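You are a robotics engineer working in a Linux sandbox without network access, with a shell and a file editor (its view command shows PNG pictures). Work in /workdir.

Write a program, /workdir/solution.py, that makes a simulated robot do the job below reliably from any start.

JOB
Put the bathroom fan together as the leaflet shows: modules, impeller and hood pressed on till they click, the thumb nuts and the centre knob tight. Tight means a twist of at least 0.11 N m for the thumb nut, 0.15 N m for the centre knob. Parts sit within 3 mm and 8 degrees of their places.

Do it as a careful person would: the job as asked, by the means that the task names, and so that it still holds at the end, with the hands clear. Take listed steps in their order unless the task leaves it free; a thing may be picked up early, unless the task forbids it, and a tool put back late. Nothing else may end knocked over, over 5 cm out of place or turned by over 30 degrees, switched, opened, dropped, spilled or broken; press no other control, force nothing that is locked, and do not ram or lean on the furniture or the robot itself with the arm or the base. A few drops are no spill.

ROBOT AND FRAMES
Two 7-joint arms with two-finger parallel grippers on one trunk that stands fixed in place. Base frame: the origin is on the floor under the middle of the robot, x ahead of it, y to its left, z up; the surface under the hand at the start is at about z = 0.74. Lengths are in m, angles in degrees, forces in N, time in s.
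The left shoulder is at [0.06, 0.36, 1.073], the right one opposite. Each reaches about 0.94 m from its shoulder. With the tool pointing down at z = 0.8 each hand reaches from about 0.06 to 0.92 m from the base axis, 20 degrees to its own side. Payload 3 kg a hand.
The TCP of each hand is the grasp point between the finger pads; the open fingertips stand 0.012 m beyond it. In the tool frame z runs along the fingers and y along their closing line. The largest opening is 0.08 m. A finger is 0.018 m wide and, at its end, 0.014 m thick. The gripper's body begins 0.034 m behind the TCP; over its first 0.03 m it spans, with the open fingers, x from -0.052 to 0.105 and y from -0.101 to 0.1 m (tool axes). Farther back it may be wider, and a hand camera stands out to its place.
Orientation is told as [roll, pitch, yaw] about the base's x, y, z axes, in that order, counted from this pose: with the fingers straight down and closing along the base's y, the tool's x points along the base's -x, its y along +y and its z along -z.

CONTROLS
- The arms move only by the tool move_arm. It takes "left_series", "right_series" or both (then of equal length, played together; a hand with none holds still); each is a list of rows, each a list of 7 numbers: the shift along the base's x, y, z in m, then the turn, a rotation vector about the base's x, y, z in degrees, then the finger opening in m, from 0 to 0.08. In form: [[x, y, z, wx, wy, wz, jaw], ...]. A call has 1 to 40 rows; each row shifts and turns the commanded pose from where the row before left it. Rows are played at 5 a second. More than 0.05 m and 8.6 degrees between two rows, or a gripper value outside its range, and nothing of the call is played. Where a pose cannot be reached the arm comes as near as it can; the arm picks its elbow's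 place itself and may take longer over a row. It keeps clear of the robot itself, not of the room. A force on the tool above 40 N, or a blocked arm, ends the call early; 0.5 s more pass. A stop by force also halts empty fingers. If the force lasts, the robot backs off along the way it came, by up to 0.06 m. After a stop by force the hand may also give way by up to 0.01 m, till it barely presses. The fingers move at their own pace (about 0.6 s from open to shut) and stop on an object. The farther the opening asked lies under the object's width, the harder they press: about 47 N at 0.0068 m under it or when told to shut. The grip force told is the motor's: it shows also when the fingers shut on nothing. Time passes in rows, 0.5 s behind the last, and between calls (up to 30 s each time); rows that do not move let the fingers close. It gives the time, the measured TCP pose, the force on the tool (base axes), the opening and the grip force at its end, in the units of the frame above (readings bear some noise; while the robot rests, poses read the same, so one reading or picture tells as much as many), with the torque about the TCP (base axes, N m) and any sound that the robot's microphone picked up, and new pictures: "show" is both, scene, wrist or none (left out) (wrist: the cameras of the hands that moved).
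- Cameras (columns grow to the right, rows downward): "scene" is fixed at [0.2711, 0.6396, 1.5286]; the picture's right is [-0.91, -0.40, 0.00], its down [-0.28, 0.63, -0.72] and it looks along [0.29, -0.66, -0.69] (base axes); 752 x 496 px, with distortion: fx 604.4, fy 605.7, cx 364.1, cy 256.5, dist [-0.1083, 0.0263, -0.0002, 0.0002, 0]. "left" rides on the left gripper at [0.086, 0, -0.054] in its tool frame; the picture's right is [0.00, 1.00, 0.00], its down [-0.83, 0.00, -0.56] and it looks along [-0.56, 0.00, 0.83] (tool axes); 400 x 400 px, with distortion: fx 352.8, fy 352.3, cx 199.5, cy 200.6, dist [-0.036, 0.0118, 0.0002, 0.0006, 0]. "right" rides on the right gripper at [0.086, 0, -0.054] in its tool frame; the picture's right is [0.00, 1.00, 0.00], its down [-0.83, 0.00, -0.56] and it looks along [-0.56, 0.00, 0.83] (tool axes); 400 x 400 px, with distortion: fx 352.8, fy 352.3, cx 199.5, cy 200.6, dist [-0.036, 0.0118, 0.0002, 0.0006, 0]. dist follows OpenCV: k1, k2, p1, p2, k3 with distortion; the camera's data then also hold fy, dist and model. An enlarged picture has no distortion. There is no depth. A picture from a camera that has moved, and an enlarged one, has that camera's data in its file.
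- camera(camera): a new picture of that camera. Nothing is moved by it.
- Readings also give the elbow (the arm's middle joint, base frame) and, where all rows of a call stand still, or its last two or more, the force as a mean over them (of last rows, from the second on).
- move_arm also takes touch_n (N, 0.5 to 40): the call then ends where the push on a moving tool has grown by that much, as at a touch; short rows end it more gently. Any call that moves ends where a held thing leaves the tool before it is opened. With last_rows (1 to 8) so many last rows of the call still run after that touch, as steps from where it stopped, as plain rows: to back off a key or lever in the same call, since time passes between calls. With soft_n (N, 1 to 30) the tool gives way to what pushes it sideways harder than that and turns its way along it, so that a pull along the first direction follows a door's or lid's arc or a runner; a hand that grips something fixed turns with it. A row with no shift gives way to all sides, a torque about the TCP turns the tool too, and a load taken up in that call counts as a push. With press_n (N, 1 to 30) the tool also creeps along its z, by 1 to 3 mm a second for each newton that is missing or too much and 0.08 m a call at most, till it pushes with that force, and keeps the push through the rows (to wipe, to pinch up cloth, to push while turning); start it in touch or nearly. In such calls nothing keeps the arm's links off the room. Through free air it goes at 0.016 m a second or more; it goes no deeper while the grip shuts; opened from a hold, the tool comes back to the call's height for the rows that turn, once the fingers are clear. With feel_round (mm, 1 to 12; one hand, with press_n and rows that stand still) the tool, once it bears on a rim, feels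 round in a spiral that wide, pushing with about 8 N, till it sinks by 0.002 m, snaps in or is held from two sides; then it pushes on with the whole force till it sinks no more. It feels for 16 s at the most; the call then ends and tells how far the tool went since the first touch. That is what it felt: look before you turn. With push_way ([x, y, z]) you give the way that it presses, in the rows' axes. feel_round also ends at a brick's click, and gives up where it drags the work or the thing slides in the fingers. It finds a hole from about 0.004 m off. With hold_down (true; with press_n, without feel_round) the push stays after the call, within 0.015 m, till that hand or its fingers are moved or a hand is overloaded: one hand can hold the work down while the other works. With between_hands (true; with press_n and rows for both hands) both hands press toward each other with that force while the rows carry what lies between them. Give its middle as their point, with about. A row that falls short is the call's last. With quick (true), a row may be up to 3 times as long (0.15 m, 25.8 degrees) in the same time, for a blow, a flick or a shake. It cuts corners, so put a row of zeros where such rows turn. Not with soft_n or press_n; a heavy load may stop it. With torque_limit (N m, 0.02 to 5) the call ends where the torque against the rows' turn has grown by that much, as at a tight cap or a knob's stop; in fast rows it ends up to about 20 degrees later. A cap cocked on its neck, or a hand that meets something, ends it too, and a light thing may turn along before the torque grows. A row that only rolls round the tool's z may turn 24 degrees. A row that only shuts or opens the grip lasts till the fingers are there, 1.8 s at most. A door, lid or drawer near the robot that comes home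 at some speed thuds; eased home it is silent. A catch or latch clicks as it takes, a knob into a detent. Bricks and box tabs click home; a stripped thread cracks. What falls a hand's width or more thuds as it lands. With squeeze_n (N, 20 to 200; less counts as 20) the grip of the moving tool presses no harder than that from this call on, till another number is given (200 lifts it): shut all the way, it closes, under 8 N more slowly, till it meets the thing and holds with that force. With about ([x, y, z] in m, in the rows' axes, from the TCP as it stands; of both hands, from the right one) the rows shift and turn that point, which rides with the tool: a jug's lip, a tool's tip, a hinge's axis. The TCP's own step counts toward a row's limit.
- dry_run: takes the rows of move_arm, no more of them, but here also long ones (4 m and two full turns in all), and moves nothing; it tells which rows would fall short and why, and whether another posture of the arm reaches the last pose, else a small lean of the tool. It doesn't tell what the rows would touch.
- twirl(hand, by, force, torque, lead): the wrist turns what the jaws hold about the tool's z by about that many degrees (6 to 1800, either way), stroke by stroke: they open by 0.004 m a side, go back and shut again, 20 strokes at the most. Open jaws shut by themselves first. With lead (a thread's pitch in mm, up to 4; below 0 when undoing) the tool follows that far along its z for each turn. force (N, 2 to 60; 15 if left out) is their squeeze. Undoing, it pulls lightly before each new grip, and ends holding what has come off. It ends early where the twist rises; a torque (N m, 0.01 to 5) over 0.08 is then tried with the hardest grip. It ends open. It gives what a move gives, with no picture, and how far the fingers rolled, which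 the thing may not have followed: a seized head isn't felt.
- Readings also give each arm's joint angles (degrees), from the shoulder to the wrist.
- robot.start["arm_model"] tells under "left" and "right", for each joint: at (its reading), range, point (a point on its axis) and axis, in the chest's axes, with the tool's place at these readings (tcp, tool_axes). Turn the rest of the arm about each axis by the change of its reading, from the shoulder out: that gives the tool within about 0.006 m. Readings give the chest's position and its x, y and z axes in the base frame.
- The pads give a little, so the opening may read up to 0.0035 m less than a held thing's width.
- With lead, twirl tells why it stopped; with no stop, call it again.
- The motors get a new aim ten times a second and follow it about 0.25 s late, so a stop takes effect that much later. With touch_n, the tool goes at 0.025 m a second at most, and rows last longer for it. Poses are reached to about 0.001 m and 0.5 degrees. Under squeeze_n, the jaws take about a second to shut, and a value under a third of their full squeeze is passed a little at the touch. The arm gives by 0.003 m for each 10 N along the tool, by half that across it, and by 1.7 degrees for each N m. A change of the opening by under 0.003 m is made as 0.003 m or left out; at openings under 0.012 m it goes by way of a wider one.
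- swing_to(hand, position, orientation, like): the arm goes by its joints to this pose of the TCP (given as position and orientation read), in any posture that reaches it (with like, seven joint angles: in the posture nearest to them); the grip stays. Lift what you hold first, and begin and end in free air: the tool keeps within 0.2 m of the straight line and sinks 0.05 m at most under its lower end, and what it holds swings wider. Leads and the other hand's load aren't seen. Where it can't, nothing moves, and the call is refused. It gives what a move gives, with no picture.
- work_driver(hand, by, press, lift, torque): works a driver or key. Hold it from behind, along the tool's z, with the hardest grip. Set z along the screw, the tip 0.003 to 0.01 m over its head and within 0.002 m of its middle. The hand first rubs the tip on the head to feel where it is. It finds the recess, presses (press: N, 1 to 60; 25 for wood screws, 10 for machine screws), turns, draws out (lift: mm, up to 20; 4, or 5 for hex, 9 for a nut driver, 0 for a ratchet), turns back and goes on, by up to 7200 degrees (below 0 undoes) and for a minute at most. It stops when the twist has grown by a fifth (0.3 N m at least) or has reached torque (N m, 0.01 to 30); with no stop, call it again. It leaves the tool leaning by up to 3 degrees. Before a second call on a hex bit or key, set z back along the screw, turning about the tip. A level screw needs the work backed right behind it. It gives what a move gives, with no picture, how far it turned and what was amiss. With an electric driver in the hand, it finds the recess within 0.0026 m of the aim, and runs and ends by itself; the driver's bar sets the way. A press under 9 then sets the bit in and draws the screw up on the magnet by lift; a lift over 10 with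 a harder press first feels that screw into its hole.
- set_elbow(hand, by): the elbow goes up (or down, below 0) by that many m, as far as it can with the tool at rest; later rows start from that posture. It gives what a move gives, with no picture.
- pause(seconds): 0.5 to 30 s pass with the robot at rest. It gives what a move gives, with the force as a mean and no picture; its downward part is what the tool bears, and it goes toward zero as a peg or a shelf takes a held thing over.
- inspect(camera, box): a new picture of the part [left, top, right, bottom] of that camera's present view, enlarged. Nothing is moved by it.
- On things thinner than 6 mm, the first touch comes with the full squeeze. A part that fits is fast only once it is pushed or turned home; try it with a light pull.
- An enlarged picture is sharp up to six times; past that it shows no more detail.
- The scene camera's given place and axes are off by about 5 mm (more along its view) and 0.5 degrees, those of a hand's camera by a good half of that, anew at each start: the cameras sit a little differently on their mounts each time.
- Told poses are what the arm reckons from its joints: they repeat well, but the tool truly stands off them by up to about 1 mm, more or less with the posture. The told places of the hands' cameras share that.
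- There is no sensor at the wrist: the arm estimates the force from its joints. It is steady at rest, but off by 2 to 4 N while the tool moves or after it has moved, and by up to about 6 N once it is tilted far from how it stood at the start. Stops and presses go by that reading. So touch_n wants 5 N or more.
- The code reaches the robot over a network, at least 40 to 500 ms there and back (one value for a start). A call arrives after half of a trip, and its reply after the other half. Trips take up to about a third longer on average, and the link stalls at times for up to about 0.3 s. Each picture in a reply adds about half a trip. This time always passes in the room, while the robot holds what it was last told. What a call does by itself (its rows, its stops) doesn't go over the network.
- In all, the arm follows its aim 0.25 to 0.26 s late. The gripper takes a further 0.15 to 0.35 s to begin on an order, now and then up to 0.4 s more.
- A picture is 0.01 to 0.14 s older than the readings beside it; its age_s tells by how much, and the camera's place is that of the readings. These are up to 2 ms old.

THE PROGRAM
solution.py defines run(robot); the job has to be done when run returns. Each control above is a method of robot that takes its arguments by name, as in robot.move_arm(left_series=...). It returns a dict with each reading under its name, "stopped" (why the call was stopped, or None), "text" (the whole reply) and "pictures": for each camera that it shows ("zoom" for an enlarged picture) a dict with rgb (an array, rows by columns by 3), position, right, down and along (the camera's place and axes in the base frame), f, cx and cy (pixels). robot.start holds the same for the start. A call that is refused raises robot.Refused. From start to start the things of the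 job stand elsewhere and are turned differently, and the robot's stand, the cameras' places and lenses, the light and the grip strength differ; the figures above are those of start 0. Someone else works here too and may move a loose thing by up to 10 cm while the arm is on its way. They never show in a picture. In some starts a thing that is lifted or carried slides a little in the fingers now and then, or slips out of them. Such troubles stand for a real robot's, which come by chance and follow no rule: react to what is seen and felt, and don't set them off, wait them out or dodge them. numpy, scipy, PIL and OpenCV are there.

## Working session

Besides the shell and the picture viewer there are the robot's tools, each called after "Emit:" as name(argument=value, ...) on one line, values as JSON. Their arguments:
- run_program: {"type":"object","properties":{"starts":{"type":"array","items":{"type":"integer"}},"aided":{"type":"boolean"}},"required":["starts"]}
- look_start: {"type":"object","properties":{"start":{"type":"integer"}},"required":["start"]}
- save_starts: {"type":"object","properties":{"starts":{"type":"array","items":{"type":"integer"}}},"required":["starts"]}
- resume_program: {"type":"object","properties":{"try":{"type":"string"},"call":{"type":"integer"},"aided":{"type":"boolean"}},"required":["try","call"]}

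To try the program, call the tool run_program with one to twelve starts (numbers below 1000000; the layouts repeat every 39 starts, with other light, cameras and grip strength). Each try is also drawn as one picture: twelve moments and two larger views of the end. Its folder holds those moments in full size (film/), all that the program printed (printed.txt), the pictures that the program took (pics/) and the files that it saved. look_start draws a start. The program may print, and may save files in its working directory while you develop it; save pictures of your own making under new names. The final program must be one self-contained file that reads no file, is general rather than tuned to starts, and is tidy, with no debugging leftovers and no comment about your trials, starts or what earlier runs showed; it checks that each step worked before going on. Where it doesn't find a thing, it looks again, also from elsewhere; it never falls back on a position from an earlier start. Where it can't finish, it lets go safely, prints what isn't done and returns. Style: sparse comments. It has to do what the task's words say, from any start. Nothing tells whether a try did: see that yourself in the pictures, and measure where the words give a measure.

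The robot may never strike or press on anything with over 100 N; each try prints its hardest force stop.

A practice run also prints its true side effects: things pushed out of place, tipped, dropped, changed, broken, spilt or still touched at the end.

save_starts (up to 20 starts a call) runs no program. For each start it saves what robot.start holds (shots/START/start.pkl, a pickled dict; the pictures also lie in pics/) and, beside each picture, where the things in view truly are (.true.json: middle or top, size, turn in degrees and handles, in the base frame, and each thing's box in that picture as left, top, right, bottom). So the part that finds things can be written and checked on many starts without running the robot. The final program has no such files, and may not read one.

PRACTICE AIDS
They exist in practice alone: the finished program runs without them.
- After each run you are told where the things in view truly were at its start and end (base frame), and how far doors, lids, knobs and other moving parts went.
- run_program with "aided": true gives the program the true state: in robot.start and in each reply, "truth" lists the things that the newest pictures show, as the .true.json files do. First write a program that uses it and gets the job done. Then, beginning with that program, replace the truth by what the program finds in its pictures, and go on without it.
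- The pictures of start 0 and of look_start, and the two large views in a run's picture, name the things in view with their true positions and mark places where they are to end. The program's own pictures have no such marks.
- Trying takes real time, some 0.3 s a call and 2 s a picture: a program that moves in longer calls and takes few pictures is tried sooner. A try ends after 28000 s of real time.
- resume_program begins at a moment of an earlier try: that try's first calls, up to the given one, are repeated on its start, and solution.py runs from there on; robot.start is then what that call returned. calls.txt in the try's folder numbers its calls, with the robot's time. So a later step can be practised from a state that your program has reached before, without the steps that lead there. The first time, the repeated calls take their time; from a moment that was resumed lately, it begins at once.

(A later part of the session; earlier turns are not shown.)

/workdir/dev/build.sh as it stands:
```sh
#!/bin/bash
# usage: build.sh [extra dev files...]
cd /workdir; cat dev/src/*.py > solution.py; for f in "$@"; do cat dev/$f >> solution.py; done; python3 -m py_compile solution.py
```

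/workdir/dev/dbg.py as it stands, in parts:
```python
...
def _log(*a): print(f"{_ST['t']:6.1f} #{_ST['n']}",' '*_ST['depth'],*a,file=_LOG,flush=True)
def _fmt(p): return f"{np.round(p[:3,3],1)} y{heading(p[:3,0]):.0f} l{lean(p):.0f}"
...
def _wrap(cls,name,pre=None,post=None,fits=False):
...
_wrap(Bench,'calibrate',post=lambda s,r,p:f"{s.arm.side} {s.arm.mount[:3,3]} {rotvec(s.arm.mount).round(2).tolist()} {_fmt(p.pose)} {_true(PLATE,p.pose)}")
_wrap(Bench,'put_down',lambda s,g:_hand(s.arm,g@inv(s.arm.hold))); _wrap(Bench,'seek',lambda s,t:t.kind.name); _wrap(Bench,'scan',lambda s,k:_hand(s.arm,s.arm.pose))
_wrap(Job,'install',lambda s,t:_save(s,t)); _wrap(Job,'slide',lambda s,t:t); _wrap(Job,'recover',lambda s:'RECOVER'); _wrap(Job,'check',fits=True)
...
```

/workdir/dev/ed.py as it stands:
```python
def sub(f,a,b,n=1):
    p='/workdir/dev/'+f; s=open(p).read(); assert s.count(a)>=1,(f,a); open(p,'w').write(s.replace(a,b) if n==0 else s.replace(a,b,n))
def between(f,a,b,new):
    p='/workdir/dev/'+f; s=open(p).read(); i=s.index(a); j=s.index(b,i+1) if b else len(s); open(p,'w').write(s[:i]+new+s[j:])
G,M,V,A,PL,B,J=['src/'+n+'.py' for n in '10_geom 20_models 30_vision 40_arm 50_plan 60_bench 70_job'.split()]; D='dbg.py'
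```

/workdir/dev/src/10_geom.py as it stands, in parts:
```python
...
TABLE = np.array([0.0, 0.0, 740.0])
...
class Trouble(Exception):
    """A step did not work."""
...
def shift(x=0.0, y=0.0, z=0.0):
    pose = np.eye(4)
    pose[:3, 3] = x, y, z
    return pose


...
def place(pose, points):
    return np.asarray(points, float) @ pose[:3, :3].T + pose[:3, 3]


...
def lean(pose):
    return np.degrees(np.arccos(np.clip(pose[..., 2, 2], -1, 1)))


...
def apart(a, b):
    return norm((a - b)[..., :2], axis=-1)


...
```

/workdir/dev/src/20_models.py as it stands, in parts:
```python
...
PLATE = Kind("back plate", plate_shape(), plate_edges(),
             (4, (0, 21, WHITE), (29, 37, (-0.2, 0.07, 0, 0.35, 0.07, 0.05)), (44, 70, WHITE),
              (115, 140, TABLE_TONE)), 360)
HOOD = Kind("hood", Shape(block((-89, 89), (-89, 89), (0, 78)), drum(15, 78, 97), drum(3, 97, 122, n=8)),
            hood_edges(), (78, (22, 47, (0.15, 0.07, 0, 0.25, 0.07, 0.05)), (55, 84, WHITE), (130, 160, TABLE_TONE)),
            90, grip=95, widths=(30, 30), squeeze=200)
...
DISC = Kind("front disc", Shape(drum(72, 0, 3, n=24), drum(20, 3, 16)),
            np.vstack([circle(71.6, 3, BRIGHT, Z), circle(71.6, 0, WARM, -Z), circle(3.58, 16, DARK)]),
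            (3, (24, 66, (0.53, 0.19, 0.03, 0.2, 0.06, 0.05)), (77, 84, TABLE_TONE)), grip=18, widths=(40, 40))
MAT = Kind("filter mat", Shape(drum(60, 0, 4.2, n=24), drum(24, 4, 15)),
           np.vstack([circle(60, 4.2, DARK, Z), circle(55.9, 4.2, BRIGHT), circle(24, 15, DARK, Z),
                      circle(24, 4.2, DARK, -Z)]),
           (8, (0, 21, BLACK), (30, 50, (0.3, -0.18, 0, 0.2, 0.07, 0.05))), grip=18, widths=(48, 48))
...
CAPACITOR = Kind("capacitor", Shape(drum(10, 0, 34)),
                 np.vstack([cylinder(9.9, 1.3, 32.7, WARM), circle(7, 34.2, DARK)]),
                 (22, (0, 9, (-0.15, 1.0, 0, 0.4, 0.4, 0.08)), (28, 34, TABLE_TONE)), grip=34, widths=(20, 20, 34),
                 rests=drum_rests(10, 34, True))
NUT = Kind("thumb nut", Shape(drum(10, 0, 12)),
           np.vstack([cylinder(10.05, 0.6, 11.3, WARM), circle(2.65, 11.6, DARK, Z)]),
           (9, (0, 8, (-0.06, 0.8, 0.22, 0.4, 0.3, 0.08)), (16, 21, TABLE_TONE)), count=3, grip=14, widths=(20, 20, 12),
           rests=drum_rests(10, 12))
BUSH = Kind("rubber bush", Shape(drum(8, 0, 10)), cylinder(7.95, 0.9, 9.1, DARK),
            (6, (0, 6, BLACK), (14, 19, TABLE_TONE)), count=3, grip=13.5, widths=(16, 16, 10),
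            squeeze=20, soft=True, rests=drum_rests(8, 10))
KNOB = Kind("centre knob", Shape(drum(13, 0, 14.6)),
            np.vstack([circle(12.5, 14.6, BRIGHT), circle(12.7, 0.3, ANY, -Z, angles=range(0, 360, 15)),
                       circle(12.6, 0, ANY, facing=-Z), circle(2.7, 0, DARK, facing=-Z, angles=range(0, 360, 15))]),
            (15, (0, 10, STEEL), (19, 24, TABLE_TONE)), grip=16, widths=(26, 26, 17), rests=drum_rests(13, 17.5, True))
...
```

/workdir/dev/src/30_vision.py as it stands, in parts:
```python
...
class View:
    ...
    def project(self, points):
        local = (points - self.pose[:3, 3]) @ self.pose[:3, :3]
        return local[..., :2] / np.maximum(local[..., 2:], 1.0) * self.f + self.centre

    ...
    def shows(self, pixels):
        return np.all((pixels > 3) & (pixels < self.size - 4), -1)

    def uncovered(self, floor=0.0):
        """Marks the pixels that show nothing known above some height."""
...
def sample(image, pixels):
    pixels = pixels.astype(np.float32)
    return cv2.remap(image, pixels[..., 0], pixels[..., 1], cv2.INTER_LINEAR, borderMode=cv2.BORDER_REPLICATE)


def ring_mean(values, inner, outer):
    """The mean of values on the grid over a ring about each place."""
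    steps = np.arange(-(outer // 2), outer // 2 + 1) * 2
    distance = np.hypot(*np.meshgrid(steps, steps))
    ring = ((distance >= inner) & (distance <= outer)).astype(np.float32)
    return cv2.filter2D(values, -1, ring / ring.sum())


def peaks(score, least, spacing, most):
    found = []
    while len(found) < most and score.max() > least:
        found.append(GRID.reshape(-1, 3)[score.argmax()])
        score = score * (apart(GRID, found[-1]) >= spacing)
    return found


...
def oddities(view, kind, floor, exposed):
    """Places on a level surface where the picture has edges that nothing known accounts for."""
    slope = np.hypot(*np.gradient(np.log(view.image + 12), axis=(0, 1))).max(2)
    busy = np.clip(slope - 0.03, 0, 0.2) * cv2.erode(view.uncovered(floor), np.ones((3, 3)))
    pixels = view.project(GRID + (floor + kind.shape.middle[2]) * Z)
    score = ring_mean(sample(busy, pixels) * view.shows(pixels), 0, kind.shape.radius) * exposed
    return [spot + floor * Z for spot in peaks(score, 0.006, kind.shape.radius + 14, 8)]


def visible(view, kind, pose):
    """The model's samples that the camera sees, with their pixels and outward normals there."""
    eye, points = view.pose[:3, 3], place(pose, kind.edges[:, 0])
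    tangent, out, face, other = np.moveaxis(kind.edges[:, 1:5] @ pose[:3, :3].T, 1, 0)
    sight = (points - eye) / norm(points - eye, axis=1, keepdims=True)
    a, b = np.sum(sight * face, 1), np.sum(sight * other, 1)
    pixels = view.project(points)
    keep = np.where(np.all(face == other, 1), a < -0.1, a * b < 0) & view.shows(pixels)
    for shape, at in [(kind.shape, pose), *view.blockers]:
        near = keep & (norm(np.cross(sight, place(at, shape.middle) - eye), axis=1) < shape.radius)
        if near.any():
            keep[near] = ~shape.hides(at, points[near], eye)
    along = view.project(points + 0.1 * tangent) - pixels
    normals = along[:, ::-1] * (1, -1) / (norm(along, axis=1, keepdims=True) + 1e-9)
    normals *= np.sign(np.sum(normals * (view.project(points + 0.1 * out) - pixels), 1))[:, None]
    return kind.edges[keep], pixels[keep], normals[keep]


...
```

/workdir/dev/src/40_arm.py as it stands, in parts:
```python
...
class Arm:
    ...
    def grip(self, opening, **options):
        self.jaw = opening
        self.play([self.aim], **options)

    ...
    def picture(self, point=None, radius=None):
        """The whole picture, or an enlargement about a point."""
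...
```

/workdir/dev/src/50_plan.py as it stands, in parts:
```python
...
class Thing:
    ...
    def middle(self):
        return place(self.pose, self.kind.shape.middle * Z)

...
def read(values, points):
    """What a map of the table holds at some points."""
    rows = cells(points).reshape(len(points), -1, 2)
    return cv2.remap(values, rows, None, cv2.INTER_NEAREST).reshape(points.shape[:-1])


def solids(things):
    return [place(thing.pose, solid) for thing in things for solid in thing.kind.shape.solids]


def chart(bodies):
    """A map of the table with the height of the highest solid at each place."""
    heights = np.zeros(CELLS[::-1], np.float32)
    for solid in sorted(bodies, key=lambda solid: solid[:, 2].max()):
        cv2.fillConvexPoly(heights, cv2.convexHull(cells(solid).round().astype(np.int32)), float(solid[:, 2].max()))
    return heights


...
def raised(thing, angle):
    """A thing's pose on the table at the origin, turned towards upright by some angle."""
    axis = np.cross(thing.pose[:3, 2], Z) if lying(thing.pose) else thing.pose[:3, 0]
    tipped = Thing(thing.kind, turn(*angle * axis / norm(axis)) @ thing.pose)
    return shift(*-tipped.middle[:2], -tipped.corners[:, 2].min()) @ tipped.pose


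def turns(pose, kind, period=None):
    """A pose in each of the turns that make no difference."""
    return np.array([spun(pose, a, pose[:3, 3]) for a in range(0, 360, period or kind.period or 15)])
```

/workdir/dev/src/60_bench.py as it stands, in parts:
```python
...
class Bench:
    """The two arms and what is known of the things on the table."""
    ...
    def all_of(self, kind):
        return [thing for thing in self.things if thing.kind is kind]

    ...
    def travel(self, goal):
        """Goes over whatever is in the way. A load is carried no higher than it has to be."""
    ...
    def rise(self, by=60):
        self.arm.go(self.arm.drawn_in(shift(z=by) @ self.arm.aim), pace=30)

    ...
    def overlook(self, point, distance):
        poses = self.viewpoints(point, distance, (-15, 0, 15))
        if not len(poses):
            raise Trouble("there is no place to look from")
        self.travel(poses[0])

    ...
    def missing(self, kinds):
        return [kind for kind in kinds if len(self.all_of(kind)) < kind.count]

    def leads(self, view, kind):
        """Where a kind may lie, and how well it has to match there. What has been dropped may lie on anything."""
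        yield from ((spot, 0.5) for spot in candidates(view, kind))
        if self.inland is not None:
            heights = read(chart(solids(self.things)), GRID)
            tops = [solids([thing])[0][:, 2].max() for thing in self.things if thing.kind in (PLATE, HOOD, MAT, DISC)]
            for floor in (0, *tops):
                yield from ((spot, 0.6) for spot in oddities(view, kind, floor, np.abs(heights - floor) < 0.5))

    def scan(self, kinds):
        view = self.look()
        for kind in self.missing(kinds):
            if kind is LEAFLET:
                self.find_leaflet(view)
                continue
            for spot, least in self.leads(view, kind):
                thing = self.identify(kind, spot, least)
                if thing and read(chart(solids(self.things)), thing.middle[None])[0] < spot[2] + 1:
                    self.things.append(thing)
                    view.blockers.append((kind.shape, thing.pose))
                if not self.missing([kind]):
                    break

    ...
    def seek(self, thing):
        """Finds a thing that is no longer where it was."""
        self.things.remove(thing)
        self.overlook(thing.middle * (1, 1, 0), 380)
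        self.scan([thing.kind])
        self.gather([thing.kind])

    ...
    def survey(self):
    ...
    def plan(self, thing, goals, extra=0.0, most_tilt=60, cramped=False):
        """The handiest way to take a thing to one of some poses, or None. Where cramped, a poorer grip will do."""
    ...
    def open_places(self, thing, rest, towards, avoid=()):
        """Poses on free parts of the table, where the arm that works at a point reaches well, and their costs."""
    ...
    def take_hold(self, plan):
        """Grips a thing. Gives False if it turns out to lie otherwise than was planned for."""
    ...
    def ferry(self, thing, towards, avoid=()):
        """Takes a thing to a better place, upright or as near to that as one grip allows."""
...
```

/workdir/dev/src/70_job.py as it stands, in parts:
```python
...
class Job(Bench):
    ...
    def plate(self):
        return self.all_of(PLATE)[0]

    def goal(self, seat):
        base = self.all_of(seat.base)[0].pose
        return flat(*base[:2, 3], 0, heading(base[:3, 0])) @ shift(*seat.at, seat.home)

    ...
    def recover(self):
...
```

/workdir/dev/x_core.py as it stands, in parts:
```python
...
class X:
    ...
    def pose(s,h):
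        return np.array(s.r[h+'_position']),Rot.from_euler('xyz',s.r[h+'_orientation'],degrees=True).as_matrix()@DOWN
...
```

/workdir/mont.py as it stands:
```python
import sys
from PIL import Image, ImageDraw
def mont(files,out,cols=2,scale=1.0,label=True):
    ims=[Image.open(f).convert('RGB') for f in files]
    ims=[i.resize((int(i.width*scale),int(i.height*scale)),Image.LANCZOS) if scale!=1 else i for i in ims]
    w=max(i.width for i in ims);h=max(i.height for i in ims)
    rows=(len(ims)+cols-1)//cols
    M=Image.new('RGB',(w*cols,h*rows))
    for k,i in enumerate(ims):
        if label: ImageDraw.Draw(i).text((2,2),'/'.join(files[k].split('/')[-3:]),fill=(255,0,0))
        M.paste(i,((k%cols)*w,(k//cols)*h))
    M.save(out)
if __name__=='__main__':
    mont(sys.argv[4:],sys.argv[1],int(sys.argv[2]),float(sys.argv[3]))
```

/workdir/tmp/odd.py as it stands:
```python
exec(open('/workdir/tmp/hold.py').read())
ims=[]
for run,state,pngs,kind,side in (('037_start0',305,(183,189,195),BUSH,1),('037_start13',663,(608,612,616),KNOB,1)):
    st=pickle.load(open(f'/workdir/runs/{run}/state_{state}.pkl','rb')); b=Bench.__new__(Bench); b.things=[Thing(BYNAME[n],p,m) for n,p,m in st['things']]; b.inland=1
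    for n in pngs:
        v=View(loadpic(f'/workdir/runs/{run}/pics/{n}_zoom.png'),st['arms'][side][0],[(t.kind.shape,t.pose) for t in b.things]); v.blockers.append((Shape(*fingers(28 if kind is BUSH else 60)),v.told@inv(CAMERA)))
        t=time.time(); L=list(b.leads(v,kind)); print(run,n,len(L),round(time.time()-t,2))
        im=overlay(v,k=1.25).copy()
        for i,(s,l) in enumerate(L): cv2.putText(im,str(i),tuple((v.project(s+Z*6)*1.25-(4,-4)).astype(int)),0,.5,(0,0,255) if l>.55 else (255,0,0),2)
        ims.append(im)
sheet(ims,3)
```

View /workdir/tmp/m.png

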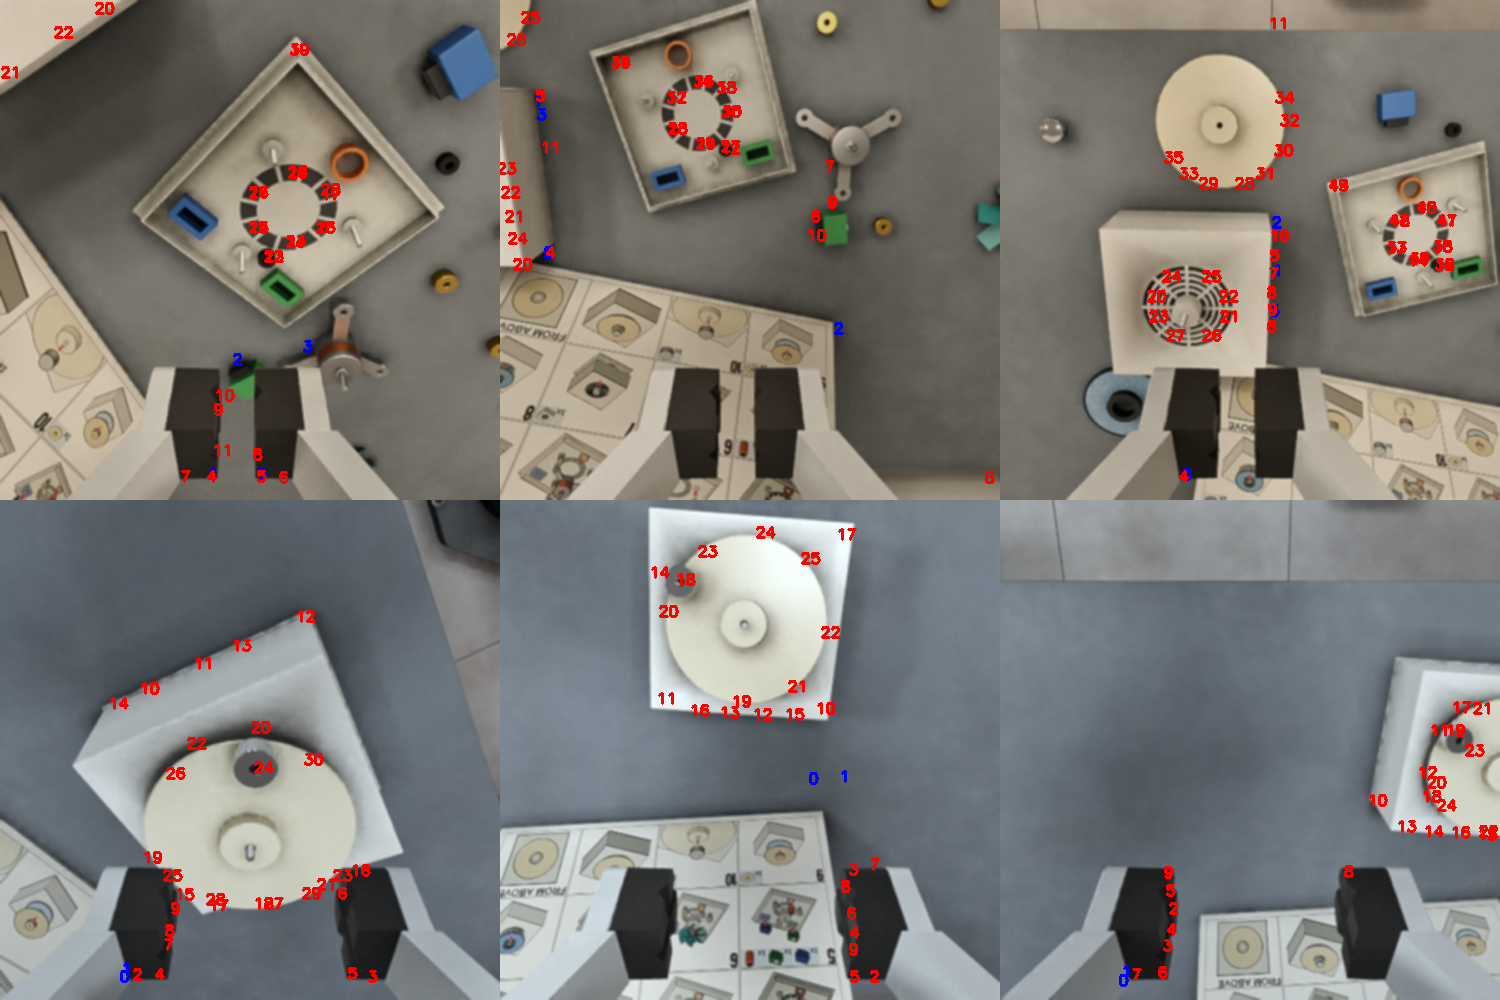

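```bash
cd /workdir; python3 - <<'E'
exec(open('/workdir/dev/ed.py').read())
between(V,'    busy = np.clip(slope','def visible','''    busy = np.clip(slope - 0.03, 0, 0.2) * cv2.erode(view.uncovered(floor), np.ones((7, 7)))
    pixels = view.project(GRID + floor * Z)
    busy = sample(busy, pixels) * view.shows(pixels) * cv2.erode(exposed.astype(np.float32), np.ones((5, 5)))
    return [spot + floor * Z for spot in peaks(ring_mean(busy, 0, kind.shape.radius), 0.006, kind.shape.radius + 14, 7)]


''')
between(B,'            tops = [solids','    def scan','''            yield from ((spot, 0.6) for spot in oddities(view, kind, 0, heights == 0))
            for top in (solids([thing])[0] for thing in self.things if thing.kind in (PLATE, HOOD, MAT, DISC)):
                exposed = (read(chart([top]), GRID) == heights) & (heights > 0)
                yield from ((spot, 0.6) for spot in oddities(view, kind, top[:, 2].max(), exposed))

''')
sub(D,'''_wrap(Bench,'seek',lambda s,t:t.kind.name);''','''_wrap(Bench,'seek',lambda s,t:t.kind.name); _wrap(Bench,'ferry',lambda s,t,*a:t.kind.name+' '+_fmt(t.pose));''')
E
python3 tmp/odd.py; ls runs/037_start0/state_* runs/037_start13/state_* | tr '\n' ' '; grep -E "^(30[3-6]|66[1-4]) " runs/037_start0/calls.txt runs/037_start13/calls.txt
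```

```text
037_start0 183 18 0.53
037_start0 189 18 0.53
037_start0 195 25 0.67
037_start13 608 10 0.49
037_start13 612 11 0.53
037_start13 616 10 0.53
runs/037_start0/state_134.pkl runs/037_start0/state_144.pkl runs/037_start0/state_305.pkl runs/037_start0/state_452.pkl runs/037_start0/state_83.pkl runs/037_start13/state_105.pkl runs/037_start13/state_121.pkl runs/037_start13/state_139.pkl runs/037_start13/state_157.pkl runs/037_start13/state_218.pkl runs/037_start13/state_275.pkl runs/037_start13/state_342.pkl runs/037_start13/state_386.pkl runs/037_start13/state_434.pkl runs/037_start13/state_451.pkl runs/037_start13/state_471.pkl runs/037_start13/state_492.pkl runs/037_start13/state_509.pkl runs/037_start13/state_526.pkl runs/037_start13/state_556.pkl runs/037_start13/state_663.pkl runs/037_start13/state_67.pkl runs/037_start13/state_765.pkl runs/037_start13/state_866.pkl runs/037_start13/state_967.pkl runs/037_start0/calls.txt:303 410.9 s inspect
runs/037_start0/calls.txt:304 412.1 s move_arm
runs/037_start0/calls.txt:305 413.3 s move_arm
runs/037_start0/calls.txt:306 416.6 s move_arm
runs/037_start13/calls.txt:303 894.0 s twirl
runs/037_start13/calls.txt:304 894.8 s move_arm
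runs/037_start13/calls.txt:305 896.2 s move_arm
runs/037_start13/calls.txt:306 897.8 s move_arm
runs/037_start13/calls.txt:661 1475.0 s inspect
runs/037_start13/calls.txt:662 1476.2 s move_arm
runs/037_start13/calls.txt:663 1477.2 s move_arm
runs/037_start13/calls.txt:664 1480.3 s move_arm
```

```bash
cd /workdir; cat > dev/t22.py <<'E'

def _truth(s,kind,near):
    s.arm.picture()
    c=[t for t in _ST['truth'] if t['name']==kind.name]
    if not c: return 'unseen'
    t=min(c,key=lambda t:norm(np.array(t['centre'])*1000-TABLE-near)); return f"{np.array(t['centre'])*1000-TABLE} tilt {t['tilt']}"
def _drop(s,thing,mode,rng):
    if mode=='plate':
        spot=place(s.plate.pose,(*rng.uniform(-70,70,2),60)); plan=s.plan(thing,turns(shift(*spot),thing.kind),most_tilt=26)
        while not s.take_hold(plan): return
        s.travel(plan.goal@inv(s.arm.hold))
    else:
        rest=thing.kind.rests[1] if mode=='side' else raised(thing,-55)
        goals,costs=s.open_places(thing,shift(z=9)@rest,s.plate.middle); plan=s.plan(thing,goals,costs)
        if not plan: raise Trouble('no plan for the test')
        if not s.take_hold(plan): return
        s.travel(plan.goal@inv(s.arm.hold))
    s.arm.grip(s.arm.width+10); s.rise(); s.arm.load=None; _log('TEST dropped',thing.kind.name,mode,_truth(s,thing.kind,thing.middle)); s.seek(thing)
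def _assemble(s):
    s.survey(); rng=np.random.default_rng(int(s.plate.middle[0]))
    todo=[(BUSH,'side'),(NUT,'side'),(KNOB,'side'),(CAPACITOR,'side'),(KNOB,'over'),(BUSH,'plate'),(NUT,'plate'),(CAPACITOR,'plate')]
    for kind,mode in todo:
        try:
            if not s.all_of(kind): continue
            thing=min(s.all_of(kind),key=lambda t:apart(t.middle,np.array([550,0,0])))
            if mode=='over': _drop(s,thing,'side',rng); thing=s.all_of(kind)[-1]
            _drop(s,thing,mode,rng)
            for k in range(5):
                thing=s.all_of(kind)[-1]; _log('TEST believes',_fmt(thing.pose),_truth(s,kind,thing.middle))
                if lean(thing.pose)<20 and thing.pose[2,3]<2: break
                s.ferry(thing,s.plate.middle)
        except Trouble as e:
            _log('TEST failed',kind.name,mode,e)
            with suppress(Trouble): s.recover()
    raise Trouble('end')
Job.assemble=_assemble
def _gather(s,kinds,g=Bench.gather):
    if s.inland is None: return g(s,kinds)
    if s.missing(kinds): s.overlook(s.plate.middle,400); s.scan(kinds)
    if s.missing(kinds): raise Trouble('lost')
Bench.gather=_gather
E
dev/build.sh dbg.py t22.py
```

```text
(no output)
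```

Emit:
run_program(starts=[3,8,9,12], aided=true)

```text
start 3: the program ran to its end; ended at 261 s after 163 calls; force stops 0; side effects: none; picture: runs/040_start3/film.png
truly, at the start (base frame, m): fan back plate middle [0.663, 0.043, 0.758], turned -89.0 degrees; rubber bush middle [0.79, 0.141, 0.745], turned 128.0 degrees; rubber bush middle [0.508, 0.376, 0.745], turned 49.0 degrees; rubber bush middle [0.528, 0.103, 0.745], turned -153.0 degrees; fan motor middle [0.716, 0.242, 0.769], turned -28.0 degrees; capacitor middle [0.612, 0.449, 0.757], turned 12.0 degrees; filter mat middle [0.841, -0.36, 0.748], turned 76.0 degrees; front disc middle [0.573, -0.173, 0.748], turned -83.0 degrees; thumb nut middle [0.601, 0.338, 0.746], turned 50.0 degrees; thumb nut middle [0.567, 0.276, 0.746], turned -6.0 degrees; thumb nut middle [0.488, 0.245, 0.746], turned 59.0 degrees; impeller middle [0.787, 0.449, 0.753], turned 145.0 degrees; timer module middle [0.513, 0.182, 0.751], turned 151.0 degrees; humidity module middle [0.496, 0.47, 0.751], turned -147.0 degrees; fan hood middle [0.775, -0.172, 0.801], turned -95.0 degrees; centre knob middle [0.549, -0.31, 0.749], turned -119.0 degrees
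truly, at the end (base frame, m): fan back plate middle [0.662, 0.043, 0.758], turned -89.0 degrees; rubber bush middle [0.79, 0.141, 0.745], turned 128.0 degrees; rubber bush middle [0.508, 0.376, 0.745], turned 49.0 degrees; rubber bush middle [0.598, 0.107, 0.749], turned -126.0 degrees; fan motor middle [0.716, 0.242, 0.769], turned -28.0 degrees; capacitor middle [0.47, 0.28, 0.757], turned 25.0 degrees; filter mat middle [0.841, -0.36, 0.748], turned 76.0 degrees; front disc middle [0.573, -0.173, 0.748], turned -83.0 degrees; thumb nut middle [0.601, 0.338, 0.746], turned 50.0 degrees; thumb nut middle [0.567, 0.276, 0.746], turned -6.0 degrees; thumb nut middle [0.49, -0.01, 0.746], turned 73.0 degrees; impeller middle [0.787, 0.449, 0.753], turned 145.0 degrees; timer module middle [0.513, 0.182, 0.751], turned 151.0 degrees; humidity module middle [0.496, 0.47, 0.751], turned -147.0 degrees; fan hood middle [0.775, -0.172, 0.801], turned -95.0 degrees; centre knob middle [0.549, -0.31, 0.749], turned -119.0 degrees
end
not done: ['rubber bush', 'rubber bush', 'rubber bush', 'motor', 'thumb nut', 'thumb nut', 'thumb nut', 'humidity module', 'timer module', 'capacitor', 'impeller', 'hood', 'filter mat', 'front disc', 'centre knob']

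start 8: the program ran to its end; ended at 344 s after 254 calls; force stops 0; side effects: none; picture: runs/040_start8/film.png
truly, at the start (base frame, m): fan back plate middle [0.671, -0.103, 0.758], turned 0.0 degrees; rubber bush middle [0.603, 0.353, 0.745], turned -43.0 degrees; rubber bush middle [0.526, 0.339, 0.745], turned -34.0 degrees; rubber bush middle [0.922, 0.278, 0.745], turned 142.0 degrees; fan motor middle [0.695, 0.103, 0.769], turned 30.0 degrees; capacitor middle [0.509, 0.21, 0.757], turned 10.0 degrees; filter mat middle [0.846, -0.538, 0.748], turned 83.0 degrees; front disc middle [0.544, -0.31, 0.748], turned -83.0 degrees; thumb nut middle [0.501, 0.006, 0.746], turned 24.0 degrees; thumb nut middle [0.627, 0.273, 0.746], turned 52.0 degrees; thumb nut middle [0.662, 0.221, 0.746], turned -158.0 degrees; impeller middle [0.729, 0.382, 0.753], turned -93.0 degrees; timer module middle [0.562, 0.154, 0.751], turned 78.0 degrees; humidity module middle [0.618, 0.438, 0.751], turned -63.0 degrees; fan hood middle [0.739, -0.345, 0.801], turned -85.0 degrees; centre knob middle [0.658, -0.548, 0.749], turned 114.0 degrees
truly, at the end (base frame, m): fan back plate middle [0.671, -0.103, 0.758], turned 0.0 degrees; rubber bush middle [0.603, 0.353, 0.745], turned -43.0 degrees; rubber bush middle [0.648, -0.029, 0.751], turned 65.0 degrees; rubber bush middle [0.922, 0.278, 0.745], turned 142.0 degrees; fan motor middle [0.695, 0.103, 0.769], turned 30.0 degrees; capacitor middle [0.699, -0.036, 0.76], turned -26.0 degrees; filter mat middle [0.846, -0.538, 0.748], turned 83.0 degrees; front disc middle [0.544, -0.31, 0.748], turned -83.0 degrees; thumb nut middle [0.733, -0.04, 0.76], turned 25.0 degrees; thumb nut middle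 [0.627, 0.273, 0.746], turned 52.0 degrees; thumb nut middle [0.662, 0.221, 0.746], turned -158.0 degrees; impeller middle [0.729, 0.382, 0.753], turned -93.0 degrees; timer module middle [0.562, 0.154, 0.751], turned 78.0 degrees; fan hood middle [0.739, -0.345, 0.801], turned -85.0 degrees; centre knob middle [0.658, -0.548, 0.749], turned 114.0 degrees
end
not done: ['rubber bush', 'rubber bush', 'rubber bush', 'motor', 'thumb nut', 'thumb nut', 'thumb nut', 'humidity module', 'timer module', 'capacitor', 'impeller', 'hood', 'filter mat', 'front disc', 'centre knob']

start 9: the program ran to its end; ended at 347 s after 283 calls; force stops 0; side effects: none; picture: runs/040_start9/film.png
truly, at the start (base frame, m): fan back plate middle [0.625, 0.059, 0.758], turned -82.0 degrees; rubber bush middle [0.493, 0.15, 0.745], turned -160.0 degrees; rubber bush middle [0.468, 0.107, 0.745], turned -151.0 degrees; rubber bush middle [0.559, 0.229, 0.745], turned 13.0 degrees; fan motor middle [0.679, 0.279, 0.769], turned -72.0 degrees; capacitor middle [0.569, 0.275, 0.757], turned -8.0 degrees; filter mat middle [0.834, -0.39, 0.748], turned -87.0 degrees; front disc middle [0.522, -0.134, 0.748], turned -1.0 degrees; thumb nut middle [0.823, 0.249, 0.746], turned 92.0 degrees; thumb nut middle [0.817, 0.114, 0.746], turned -128.0 degrees; thumb nut middle [0.785, 0.513, 0.746], turned -113.0 degrees; impeller middle [0.664, 0.422, 0.753], turned -75.0 degrees; timer module middle [0.537, 0.414, 0.751], turned 159.0 degrees; humidity module middle [0.829, 0.401, 0.751], turned -160.0 degrees; fan hood middle [0.722, -0.165, 0.801], turned -99.0 degrees; centre knob middle [0.625, -0.401, 0.749], turned -171.0 degrees
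truly, at the end (base frame, m): fan back plate middle [0.625, 0.059, 0.758], turned -82.0 degrees; rubber bush middle [0.493, 0.15, 0.745], turned -160.0 degrees; rubber bush middle [0.46, 0.021, 0.745], turned -51.0 degrees; rubber bush middle [0.559, 0.229, 0.745], turned 13.0 degrees; fan motor middle [0.679, 0.279, 0.769], turned -72.0 degrees; capacitor middle [0.449, 0.241, 0.757], turned -129.0 degrees; filter mat middle [0.834, -0.39, 0.748], turned -87.0 degrees; front disc middle [0.522, -0.134, 0.748], turned -1.0 degrees; thumb nut middle [0.823, 0.249, 0.746], turned 92.0 degrees; thumb nut middle [0.671, 0.118, 0.76], turned -178.0 degrees; impeller middle [0.664, 0.422, 0.753], turned -75.0 degrees; timer module middle [0.537, 0.414, 0.751], turned 159.0 degrees; humidity module middle [0.829, 0.401, 0.751], turned -160.0 degrees; fan hood middle [0.722, -0.165, 0.801], turned -99.0 degrees; centre knob middle [0.625, -0.401, 0.749], turned -171.0 degrees
end
not done: ['rubber bush', 'rubber bush', 'rubber bush', 'motor', 'thumb nut', 'thumb nut', 'thumb nut', 'humidity module', 'timer module', 'capacitor', 'impeller', 'hood', 'filter mat', 'front disc', 'centre knob']

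start 12: the program ran to its end; ended at 190 s after 95 calls; force stops 0; side effects: none; picture: runs/040_start12/film.png
truly, at the start (base frame, m): fan back plate middle [0.615, -0.054, 0.758], turned -93.0 degrees; rubber bush middle [0.473, 0.128, 0.745], turned 173.0 degrees; rubber bush middle [0.666, 0.091, 0.745], turned -142.0 degrees; rubber bush middle [0.427, -0.089, 0.745], turned 8.0 degrees; fan motor middle [0.752, 0.131, 0.769], turned 99.0 degrees; capacitor middle [0.463, 0.089, 0.757], turned 121.0 degrees; filter mat middle [0.817, -0.463, 0.748], turned 63.0 degrees; front disc middle [0.472, -0.262, 0.748], turned 94.0 degrees; thumb nut middle [0.475, 0.027, 0.746], turned -65.0 degrees; thumb nut middle [0.6, 0.123, 0.746], turned 127.0 degrees; thumb nut middle [0.548, 0.405, 0.746], turned 162.0 degrees; impeller middle [0.726, 0.323, 0.753], turned 6.0 degrees; timer module middle [0.63, 0.331, 0.751], turned -106.0 degrees; humidity module middle [0.482, 0.288, 0.751], turned -90.0 degrees; fan hood middle [0.684, -0.265, 0.801], turned 87.0 degrees; centre knob middle [0.476, -0.422, 0.749], turned 16.0 degrees
truly, at the end (base frame, m): fan back plate middle [0.615, -0.054, 0.758], turned -93.0 degrees; rubber bush middle [0.473, 0.128, 0.745], turned 173.0 degrees; rubber bush middle [0.666, 0.091, 0.745], turned -142.0 degrees; rubber bush middle [0.427, -0.089, 0.745], turned 8.0 degrees; fan motor middle [0.752, 0.131, 0.769], turned 99.0 degrees; capacitor middle [0.463, 0.089, 0.757], turned 121.0 degrees; filter mat middle [0.817, -0.463, 0.748], turned 63.0 degrees; front disc middle [0.472, -0.262, 0.748], turned 94.0 degrees; thumb nut middle [0.475, 0.027, 0.746], turned -65.0 degrees; thumb nut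 middle [0.6, 0.123, 0.746], turned 127.0 degrees; thumb nut middle [0.548, 0.405, 0.746], turned 162.0 degrees; impeller middle [0.726, 0.323, 0.753], turned 6.0 degrees; timer module middle [0.63, 0.331, 0.751], turned -106.0 degrees; humidity module middle [0.482, 0.288, 0.751], turned -90.0 degrees; fan hood middle [0.684, -0.265, 0.801], turned 87.0 degrees; centre knob middle [0.476, -0.422, 0.749], turned 16.0 degrees
end
CRASH Trouble('the right hand was stopped: out of reach')
```

```bash
cd /workdir; for s in 3 8 9 12; do echo "--- $s"; grep -E "TEST|ferry |!!|  >" runs/040_start$s/log.txt | sed 's/  */ /g' | cut -c1-150 | head -36; done
```

```text
--- 3
 84.7 #50 TEST failed rubber bush side no plan for the test
 87.5 #52 TEST failed thumb nut side no plan for the test
 100.2 #58 !! take_hold the fingers did not close on the centre knob
 100.2 #58 TEST failed centre knob side the fingers did not close on the centre knob
 102.5 #60 TEST failed capacitor side no plan for the test
 112.4 #66 !! take_hold the fingers did not close on the centre knob
 112.4 #66 TEST failed centre knob over the fingers did not close on the centre knob
 137.2 #77 TEST dropped rubber bush plate [603. 105. 9.] tilt 0
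 140.2 #92 TEST believes [603.5 103.9 4. ] y0 l0 [603. 105. 9.] tilt 0
 140.2 #92 ferry rubber bush [603.5 103.9 4. ] y0 l0
 163.6 #97 !! take_hold the fingers did not close on the rubber bush
 163.6 #97 !! ferry the fingers did not close on the rubber bush
 163.6 #97 TEST failed rubber bush plate the fingers did not close on the rubber bush
 187.3 #108 TEST dropped thumb nut plate [649. 58. 10.] tilt 0
 190.4 #119 TEST believes [649.4 56.8 4. ] y0 l0 [649. 58. 10.] tilt 0
 190.4 #119 ferry thumb nut [649.4 56.8 4. ] y0 l0
 213.2 #131 TEST believes [490.7 -10.9 0. ] y15 l0 [490. -10. 6.] tilt 0
 230.2 #139 TEST dropped capacitor plate [657. 14. 21.] tilt 0
 233.0 #150 TEST believes [657.1 13.1 4. ] y0 l0 [657. 14. 21.] tilt 0
 233.0 #150 ferry capacitor [657.1 13.1 4. ] y0 l0
 257.1 #162 TEST believes [470.3 279.5 0. ] y45 l0 [470. 280. 17.] tilt 0
--- 8
 88.8 #56 TEST failed rubber bush side no plan for the test
 91.2 #58 TEST failed thumb nut side no plan for the test
 107.3 #69 TEST believes [418.3 -36.1 13. ] y95 l90 [ 658. -548. 9.] tilt 0
 107.3 #69 ferry centre knob [418.3 -36.1 13. ] y95 l90
 125.5 #78 TEST believes [423.5 149.2 13. ] y82 l90 [ 658. -548. 9.] tilt 0
 125.5 #78 ferry centre knob [423.5 149.2 13. ] y82 l90
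 141.5 #85 TEST believes [750. 58.4 13. ] y-3 l90 [ 658. -548. 9.] tilt 0
 141.5 #85 ferry centre knob [750. 58.4 13. ] y-3 l90
 156.2 #94 TEST believes [702.7 -86.5 17. ] y-60 l90 [ 658. -548. 9.] tilt 0
 156.2 #94 ferry centre knob [702.7 -86.5 17. ] y-60 l90
 173.6 #120 TEST believes [ 628.2 -104.5 17. ] y76 l90 [ 658. -548. 9.] tilt 0
 173.6 #120 ferry centre knob [ 628.2 -104.5 17. ] y76 l90
 189.6 #125 TEST failed capacitor side no plan for the test
 210.5 #136 > ['right hand out of reach, approached as far as the arm can: row 6 (row 6: joint 2, 4 at its end (1 is at the shoulder); short by 0.']
 210.5 #136 !! seek the right hand was stopped: out of reach
 210.5 #136 !! take_hold the right hand was stopped: out of reach
 210.5 #136 TEST failed centre knob over the right hand was stopped: out of reach
 212.6 #138 > ["right hand out of reach, approached as far as the arm can: row 2 (row 2: the arm would meet the robot's body; short by 0.006 m and"]
 212.6 #138 !! recover the right hand was stopped: out of reach
 237.6 #148 TEST dropped rubber bush plate [648. -29. 11.] tilt 157
 252.7 #196 !! seek lost
 252.7 #196 TEST failed rubber bush plate lost
 290.4 #207 TEST dropped thumb nut plate [733. -40. 20.] tilt 0
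 300.7 #231 !! seek lost
 300.7 #231 TEST failed thumb nut plate lost
 330.2 #242 TEST dropped capacitor plate [699. -36. 20.] tilt 120
 333.0 #251 TEST believes [ 859.7 -351.8 10. ] y-74 l90 [699. -36. 20.] tilt 120
 333.0 #251 ferry capacitor [ 859.7 -351.8 10. ] y-74 l90
 333.0 #251 !! ferry the capacitor cannot be reached
 333.0 #251 TEST failed capacitor plate the capacitor cannot be reached
--- 9
 84.8 #53 TEST failed rubber bush side no plan for the test
 87.2 #55 TEST failed thumb nut side no plan for the test
 97.6 #61 TEST believes [439.1 341.9 13. ] y-91 l90 [ 625. -401. 9.] tilt 0
 97.6 #61 ferry centre knob [439.1 341.9 13. ] y-91 l90
 115.2 #99 !! seek lost
 115.2 #99 !! take_hold lost
 115.2 #99 !! ferry lost
 115.2 #99 TEST failed centre knob side lost
 130.4 #101 TEST failed capacitor side no plan for the test
 163.3 #114 TEST dropped rubber bush plate [633. 72. 9.] tilt 0
 167.4 #128 TEST believes [633.5 72.3 4. ] y0 l0 [633. 72. 9.] tilt 0
 167.4 #128 ferry rubber bush [633.5 72.3 4. ] y0 l0
 189.7 #140 TEST believes [460.3 20.9 0. ] y-30 l0 [460. 21. 5.] tilt 0
 204.0 #148 TEST dropped thumb nut plate [671. 118. 20.] tilt 0
 215.7 #182 TEST believes [ 673.4 -218.8 88. ] y111 l90 [671. 118. 20.] tilt 0
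 215.7 #182 ferry thumb nut [ 673.4 -218.8 88. ] y111 l90
 256.9 #232 !! seek lost
 256.9 #232 !! take_hold lost
 256.9 #232 !! ferry lost
 256.9 #232 TEST failed thumb nut plate lost
 288.4 #243 TEST dropped capacitor plate [642. 34. 14.] tilt 90
 291.1 #254 TEST believes [627. 31.1 14. ] y101 l90 [642. 34. 14.] tilt 90
 291.1 #254 ferry capacitor [627. 31.1 14. ] y101 l90
 316.8 #269 TEST believes [436.6 231.3 10. ] y115 l90 [451. 238. 10.] tilt 91
 316.8 #269 ferry capacitor [436.6 231.3 10. ] y115 l90
 337.3 #281 TEST believes [450. 240.7 0. ] y150 l0 [449. 241. 17.] tilt 180
--- 12
 109.2 #57 TEST failed rubber bush side no plan for the test
 113.0 #59 TEST failed thumb nut side no plan for the test
 129.1 #71 TEST believes [343.9 92.8 13. ] y-84 l90 [ 476. -422. 9.] tilt 0
 129.1 #71 ferry centre knob [343.9 92.8 13. ] y-84 l90
 146.8 #77 TEST believes [ 357.2 -209.9 13. ] y-79 l90 [ 476. -422. 9.] tilt 0
 146.8 #77 ferry centre knob [ 357.2 -209.9 13. ] y-79 l90
 168.2 #81 > ['right hand out of reach, approached as far as the arm can: row 12 (row 12: joint 5, 6 at its end (1 is at the shoulder); short by ']
 168.2 #81 !! seek the right hand was stopped: out of reach
 168.2 #81 !! take_hold the right hand was stopped: out of reach
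 168.2 #81 !! ferry the right hand was stopped: out of reach
 168.2 #81 TEST failed centre knob side the right hand was stopped: out of reach
 170.8 #83 > ['right hand out of reach, approached as far as the arm can: row 1 (row 1: joint 5, 6 at its end (1 is at the shoulder); short by 0.']
 170.8 #83 !! recover the right hand was stopped: out of reach
 170.8 #83 TEST failed capacitor side no plan for the test
 173.6 #85 > ['right hand out of reach, approached as far as the arm can: row 1 (row 1: joint 5, 6 at its end (1 is at the shoulder); short by 0.']
 173.6 #85 !! recover the right hand was stopped: out of reach
 175.9 #86 > ['right hand out of reach, approached as far as the arm can: row 4 (row 4: joint 5, 6 at its end (1 is at the shoulder); short by 0.']
 175.9 #86 !! take_hold the right hand was stopped: out of reach
 175.9 #86 TEST failed rubber bush plate the right hand was stopped: out of reach
 178.2 #88 > ['right hand out of reach, approached as far as the arm can: row 1 (row 1: joint 5, 6 at its end (1 is at the shoulder); short by 0.']
 178.2 #88 !! recover the right hand was stopped: out of reach
 180.6 #89 > ['right hand out of reach, approached as far as the arm can: row 4 (row 4: joint 5, 6 at its end (1 is at the shoulder); short by 0.']
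 180.6 #89 !! take_hold the right hand was stopped: out of reach
 180.6 #89 TEST failed thumb nut plate the right hand was stopped: out of reach
 183.2 #91 > ['right hand out of reach, approached as far as the arm can: row 1 (row 1: joint 5, 6 at its end (1 is at the shoulder); short by 0.']
 183.2 #91 !! recover the right hand was stopped: out of reach
 185.4 #92 > ['right hand out of reach, approached as far as the arm can: row 4 (row 4: joint 5, 6 at its end (1 is at the shoulder); short by 0.']
 185.4 #92 !! take_hold the right hand was stopped: out of reach
 185.4 #92 TEST failed capacitor plate the right hand was stopped: out of reach
 188.0 #94 > ['right hand out of reach, approached as far as the arm can: row 1 (row 1: joint 5, 6 at its end (1 is at the shoulder); short by 0.']
 188.0 #94 !! recover the right hand was stopped: out of reach
 189.6 #95 > ['right hand out of reach, approached as far as the arm can: row 3 (row 3: joint 5, 6 at its end (1 is at the shoulder); short by 0.']
```

```bash
cd /workdir; sed -n '/#71 /,/#86 /p' runs/040_start12/log.txt | sed 's/  */ /g' | cut -c1-170; grep -h -i "short by" runs/040_start12/*.txt | head -3 | cut -c1-400; ls runs/040_start12 | head -20 | tr '\n' ' '; cd runs; python3 ../mont.py /workdir/tmp/m.png 4 0.9 040_start9/x_0254_* 040_start9/x_0269_* 040_start9/x_0281_* 040_start9/x_0182_* 040_start8/x_0120_* 040_start8/x_0251_* $(ls 040_start12/x_00*identify_knob* | tail -1) 040_start3/x_0094_*
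```

```text
 129.1 #71 TEST believes [343.9 92.8 13. ] y-84 l90 [ 476. -422. 9.] tilt 0
 129.1 #71 ferry centre knob [343.9 92.8 13. ] y-84 l90
 129.1 #71 take_hold centre knob l[329.2 91.3 21.5] y-174 t33 cost 71
 141.1 #73 see centre knob 0.40/85 [344.6 83.2 13. ] y-89 l90 err[-138.7 505. 4. ] tilt0
 141.1 #73 seek centre knob
 146.8 #74 scan l[304.2 215.3 259.5] y-75 t0
 146.8 #76 identify centre knob 0.77/13 [ 357.2 -209.9 13. ] y-79 l90 err[-125.9 210.7 4. ] tilt0
 146.8 #76 take_hold False
 146.8 #77 TEST believes [ 357.2 -209.9 13. ] y-79 l90 [ 476. -422. 9.] tilt 0
 146.8 #77 ferry centre knob [ 357.2 -209.9 13. ] y-79 l90
 146.8 #77 take_hold centre knob r[ 342.7 -212.7 21.5] y191 t33 cost 68
 163.1 #80 see centre knob 0.12/85 [ 350.7 -203.6 13. ] y-86 l90 err[-132.5 217.9 4. ] tilt0
 163.1 #80 seek centre knob
 168.2 #81 > ['right hand out of reach, approached as far as the arm can: row 12 (row 12: joint 5, 6 at its end (1 is at the shoulder); short by ']
 168.2 #81 !! seek the right hand was stopped: out of reach
 168.2 #81 !! take_hold the right hand was stopped: out of reach
 168.2 #81 !! ferry the right hand was stopped: out of reach
 168.2 #81 TEST failed centre knob side the right hand was stopped: out of reach
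 168.2 #81 recover RECOVER
 170.8 #83 > ['right hand out of reach, approached as far as the arm can: row 1 (row 1: joint 5, 6 at its end (1 is at the shoulder); short by 0.']
 170.8 #83 !! recover the right hand was stopped: out of reach
 170.8 #83 TEST failed capacitor side no plan for the test
 170.8 #83 recover RECOVER
 173.6 #85 > ['right hand out of reach, approached as far as the arm can: row 1 (row 1: joint 5, 6 at its end (1 is at the shoulder); short by 0.']
 173.6 #85 !! recover the right hand was stopped: out of reach
 173.6 #85 take_hold rubber bush r[665.4 90.9 14.2] y80 t5 cost 4
 175.9 #86 > ['right hand out of reach, approached as far as the arm can: row 4 (row 4: joint 5, 6 at its end (1 is at the shoulder); short by 0.']
 168.2 #81       > ['right hand out of reach, approached as far as the arm can: row 12 (row 12: joint 5, 6 at its end (1 is at the shoulder); short by ']
 170.8 #83     > ['right hand out of reach, approached as far as the arm can: row 1 (row 1: joint 5, 6 at its end (1 is at the shoulder); short by 0.']
 173.6 #85     > ['right hand out of reach, approached as far as the arm can: row 1 (row 1: joint 5, 6 at its end (1 is at the shoulder); short by 0.']
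calls.txt film film.png log.txt pics printed.txt solution.py x_0004_identify_plate.jpg x_0005_find_leaflet_leaflet.jpg x_0005_identify_hood.jpg x_0026_identify_disc.jpg x_0027_identify_disc.jpg x_0028_identify_impeller.jpg x_0029_identify_module.jpg x_0030_identify_module.jpg x_0031_identify_capacitor.jpg x_0032_identify_nut.jpg x_0033_identify_nut.jpg x_0034_identify_bush.jpg x_0035_identify_bush.jpg Traceback (most recent call last):
  File "/workdir/runs/../mont.py", line 14, in <module>
    mont(sys.argv[4:],sys.argv[1],int(sys.argv[2]),float(sys.argv[3]))
    ~~~~^^^^^^^^^^^^^^^^^^^^^^^^^^^^^^^^^^^^^^^^^^^^^^^^^^^^^^^^^^^^^^
  File "/workdir/runs/../mont.py", line 4, in mont
    ims=[Image.open(f).convert('RGB') for f in files]
         ~~~~~~~~~~^^^
    fp = builtins.open(filename, "rb")
FileNotFoundError: [Errno 2] No such file or directory: '040_start9/x_0254_*'
```

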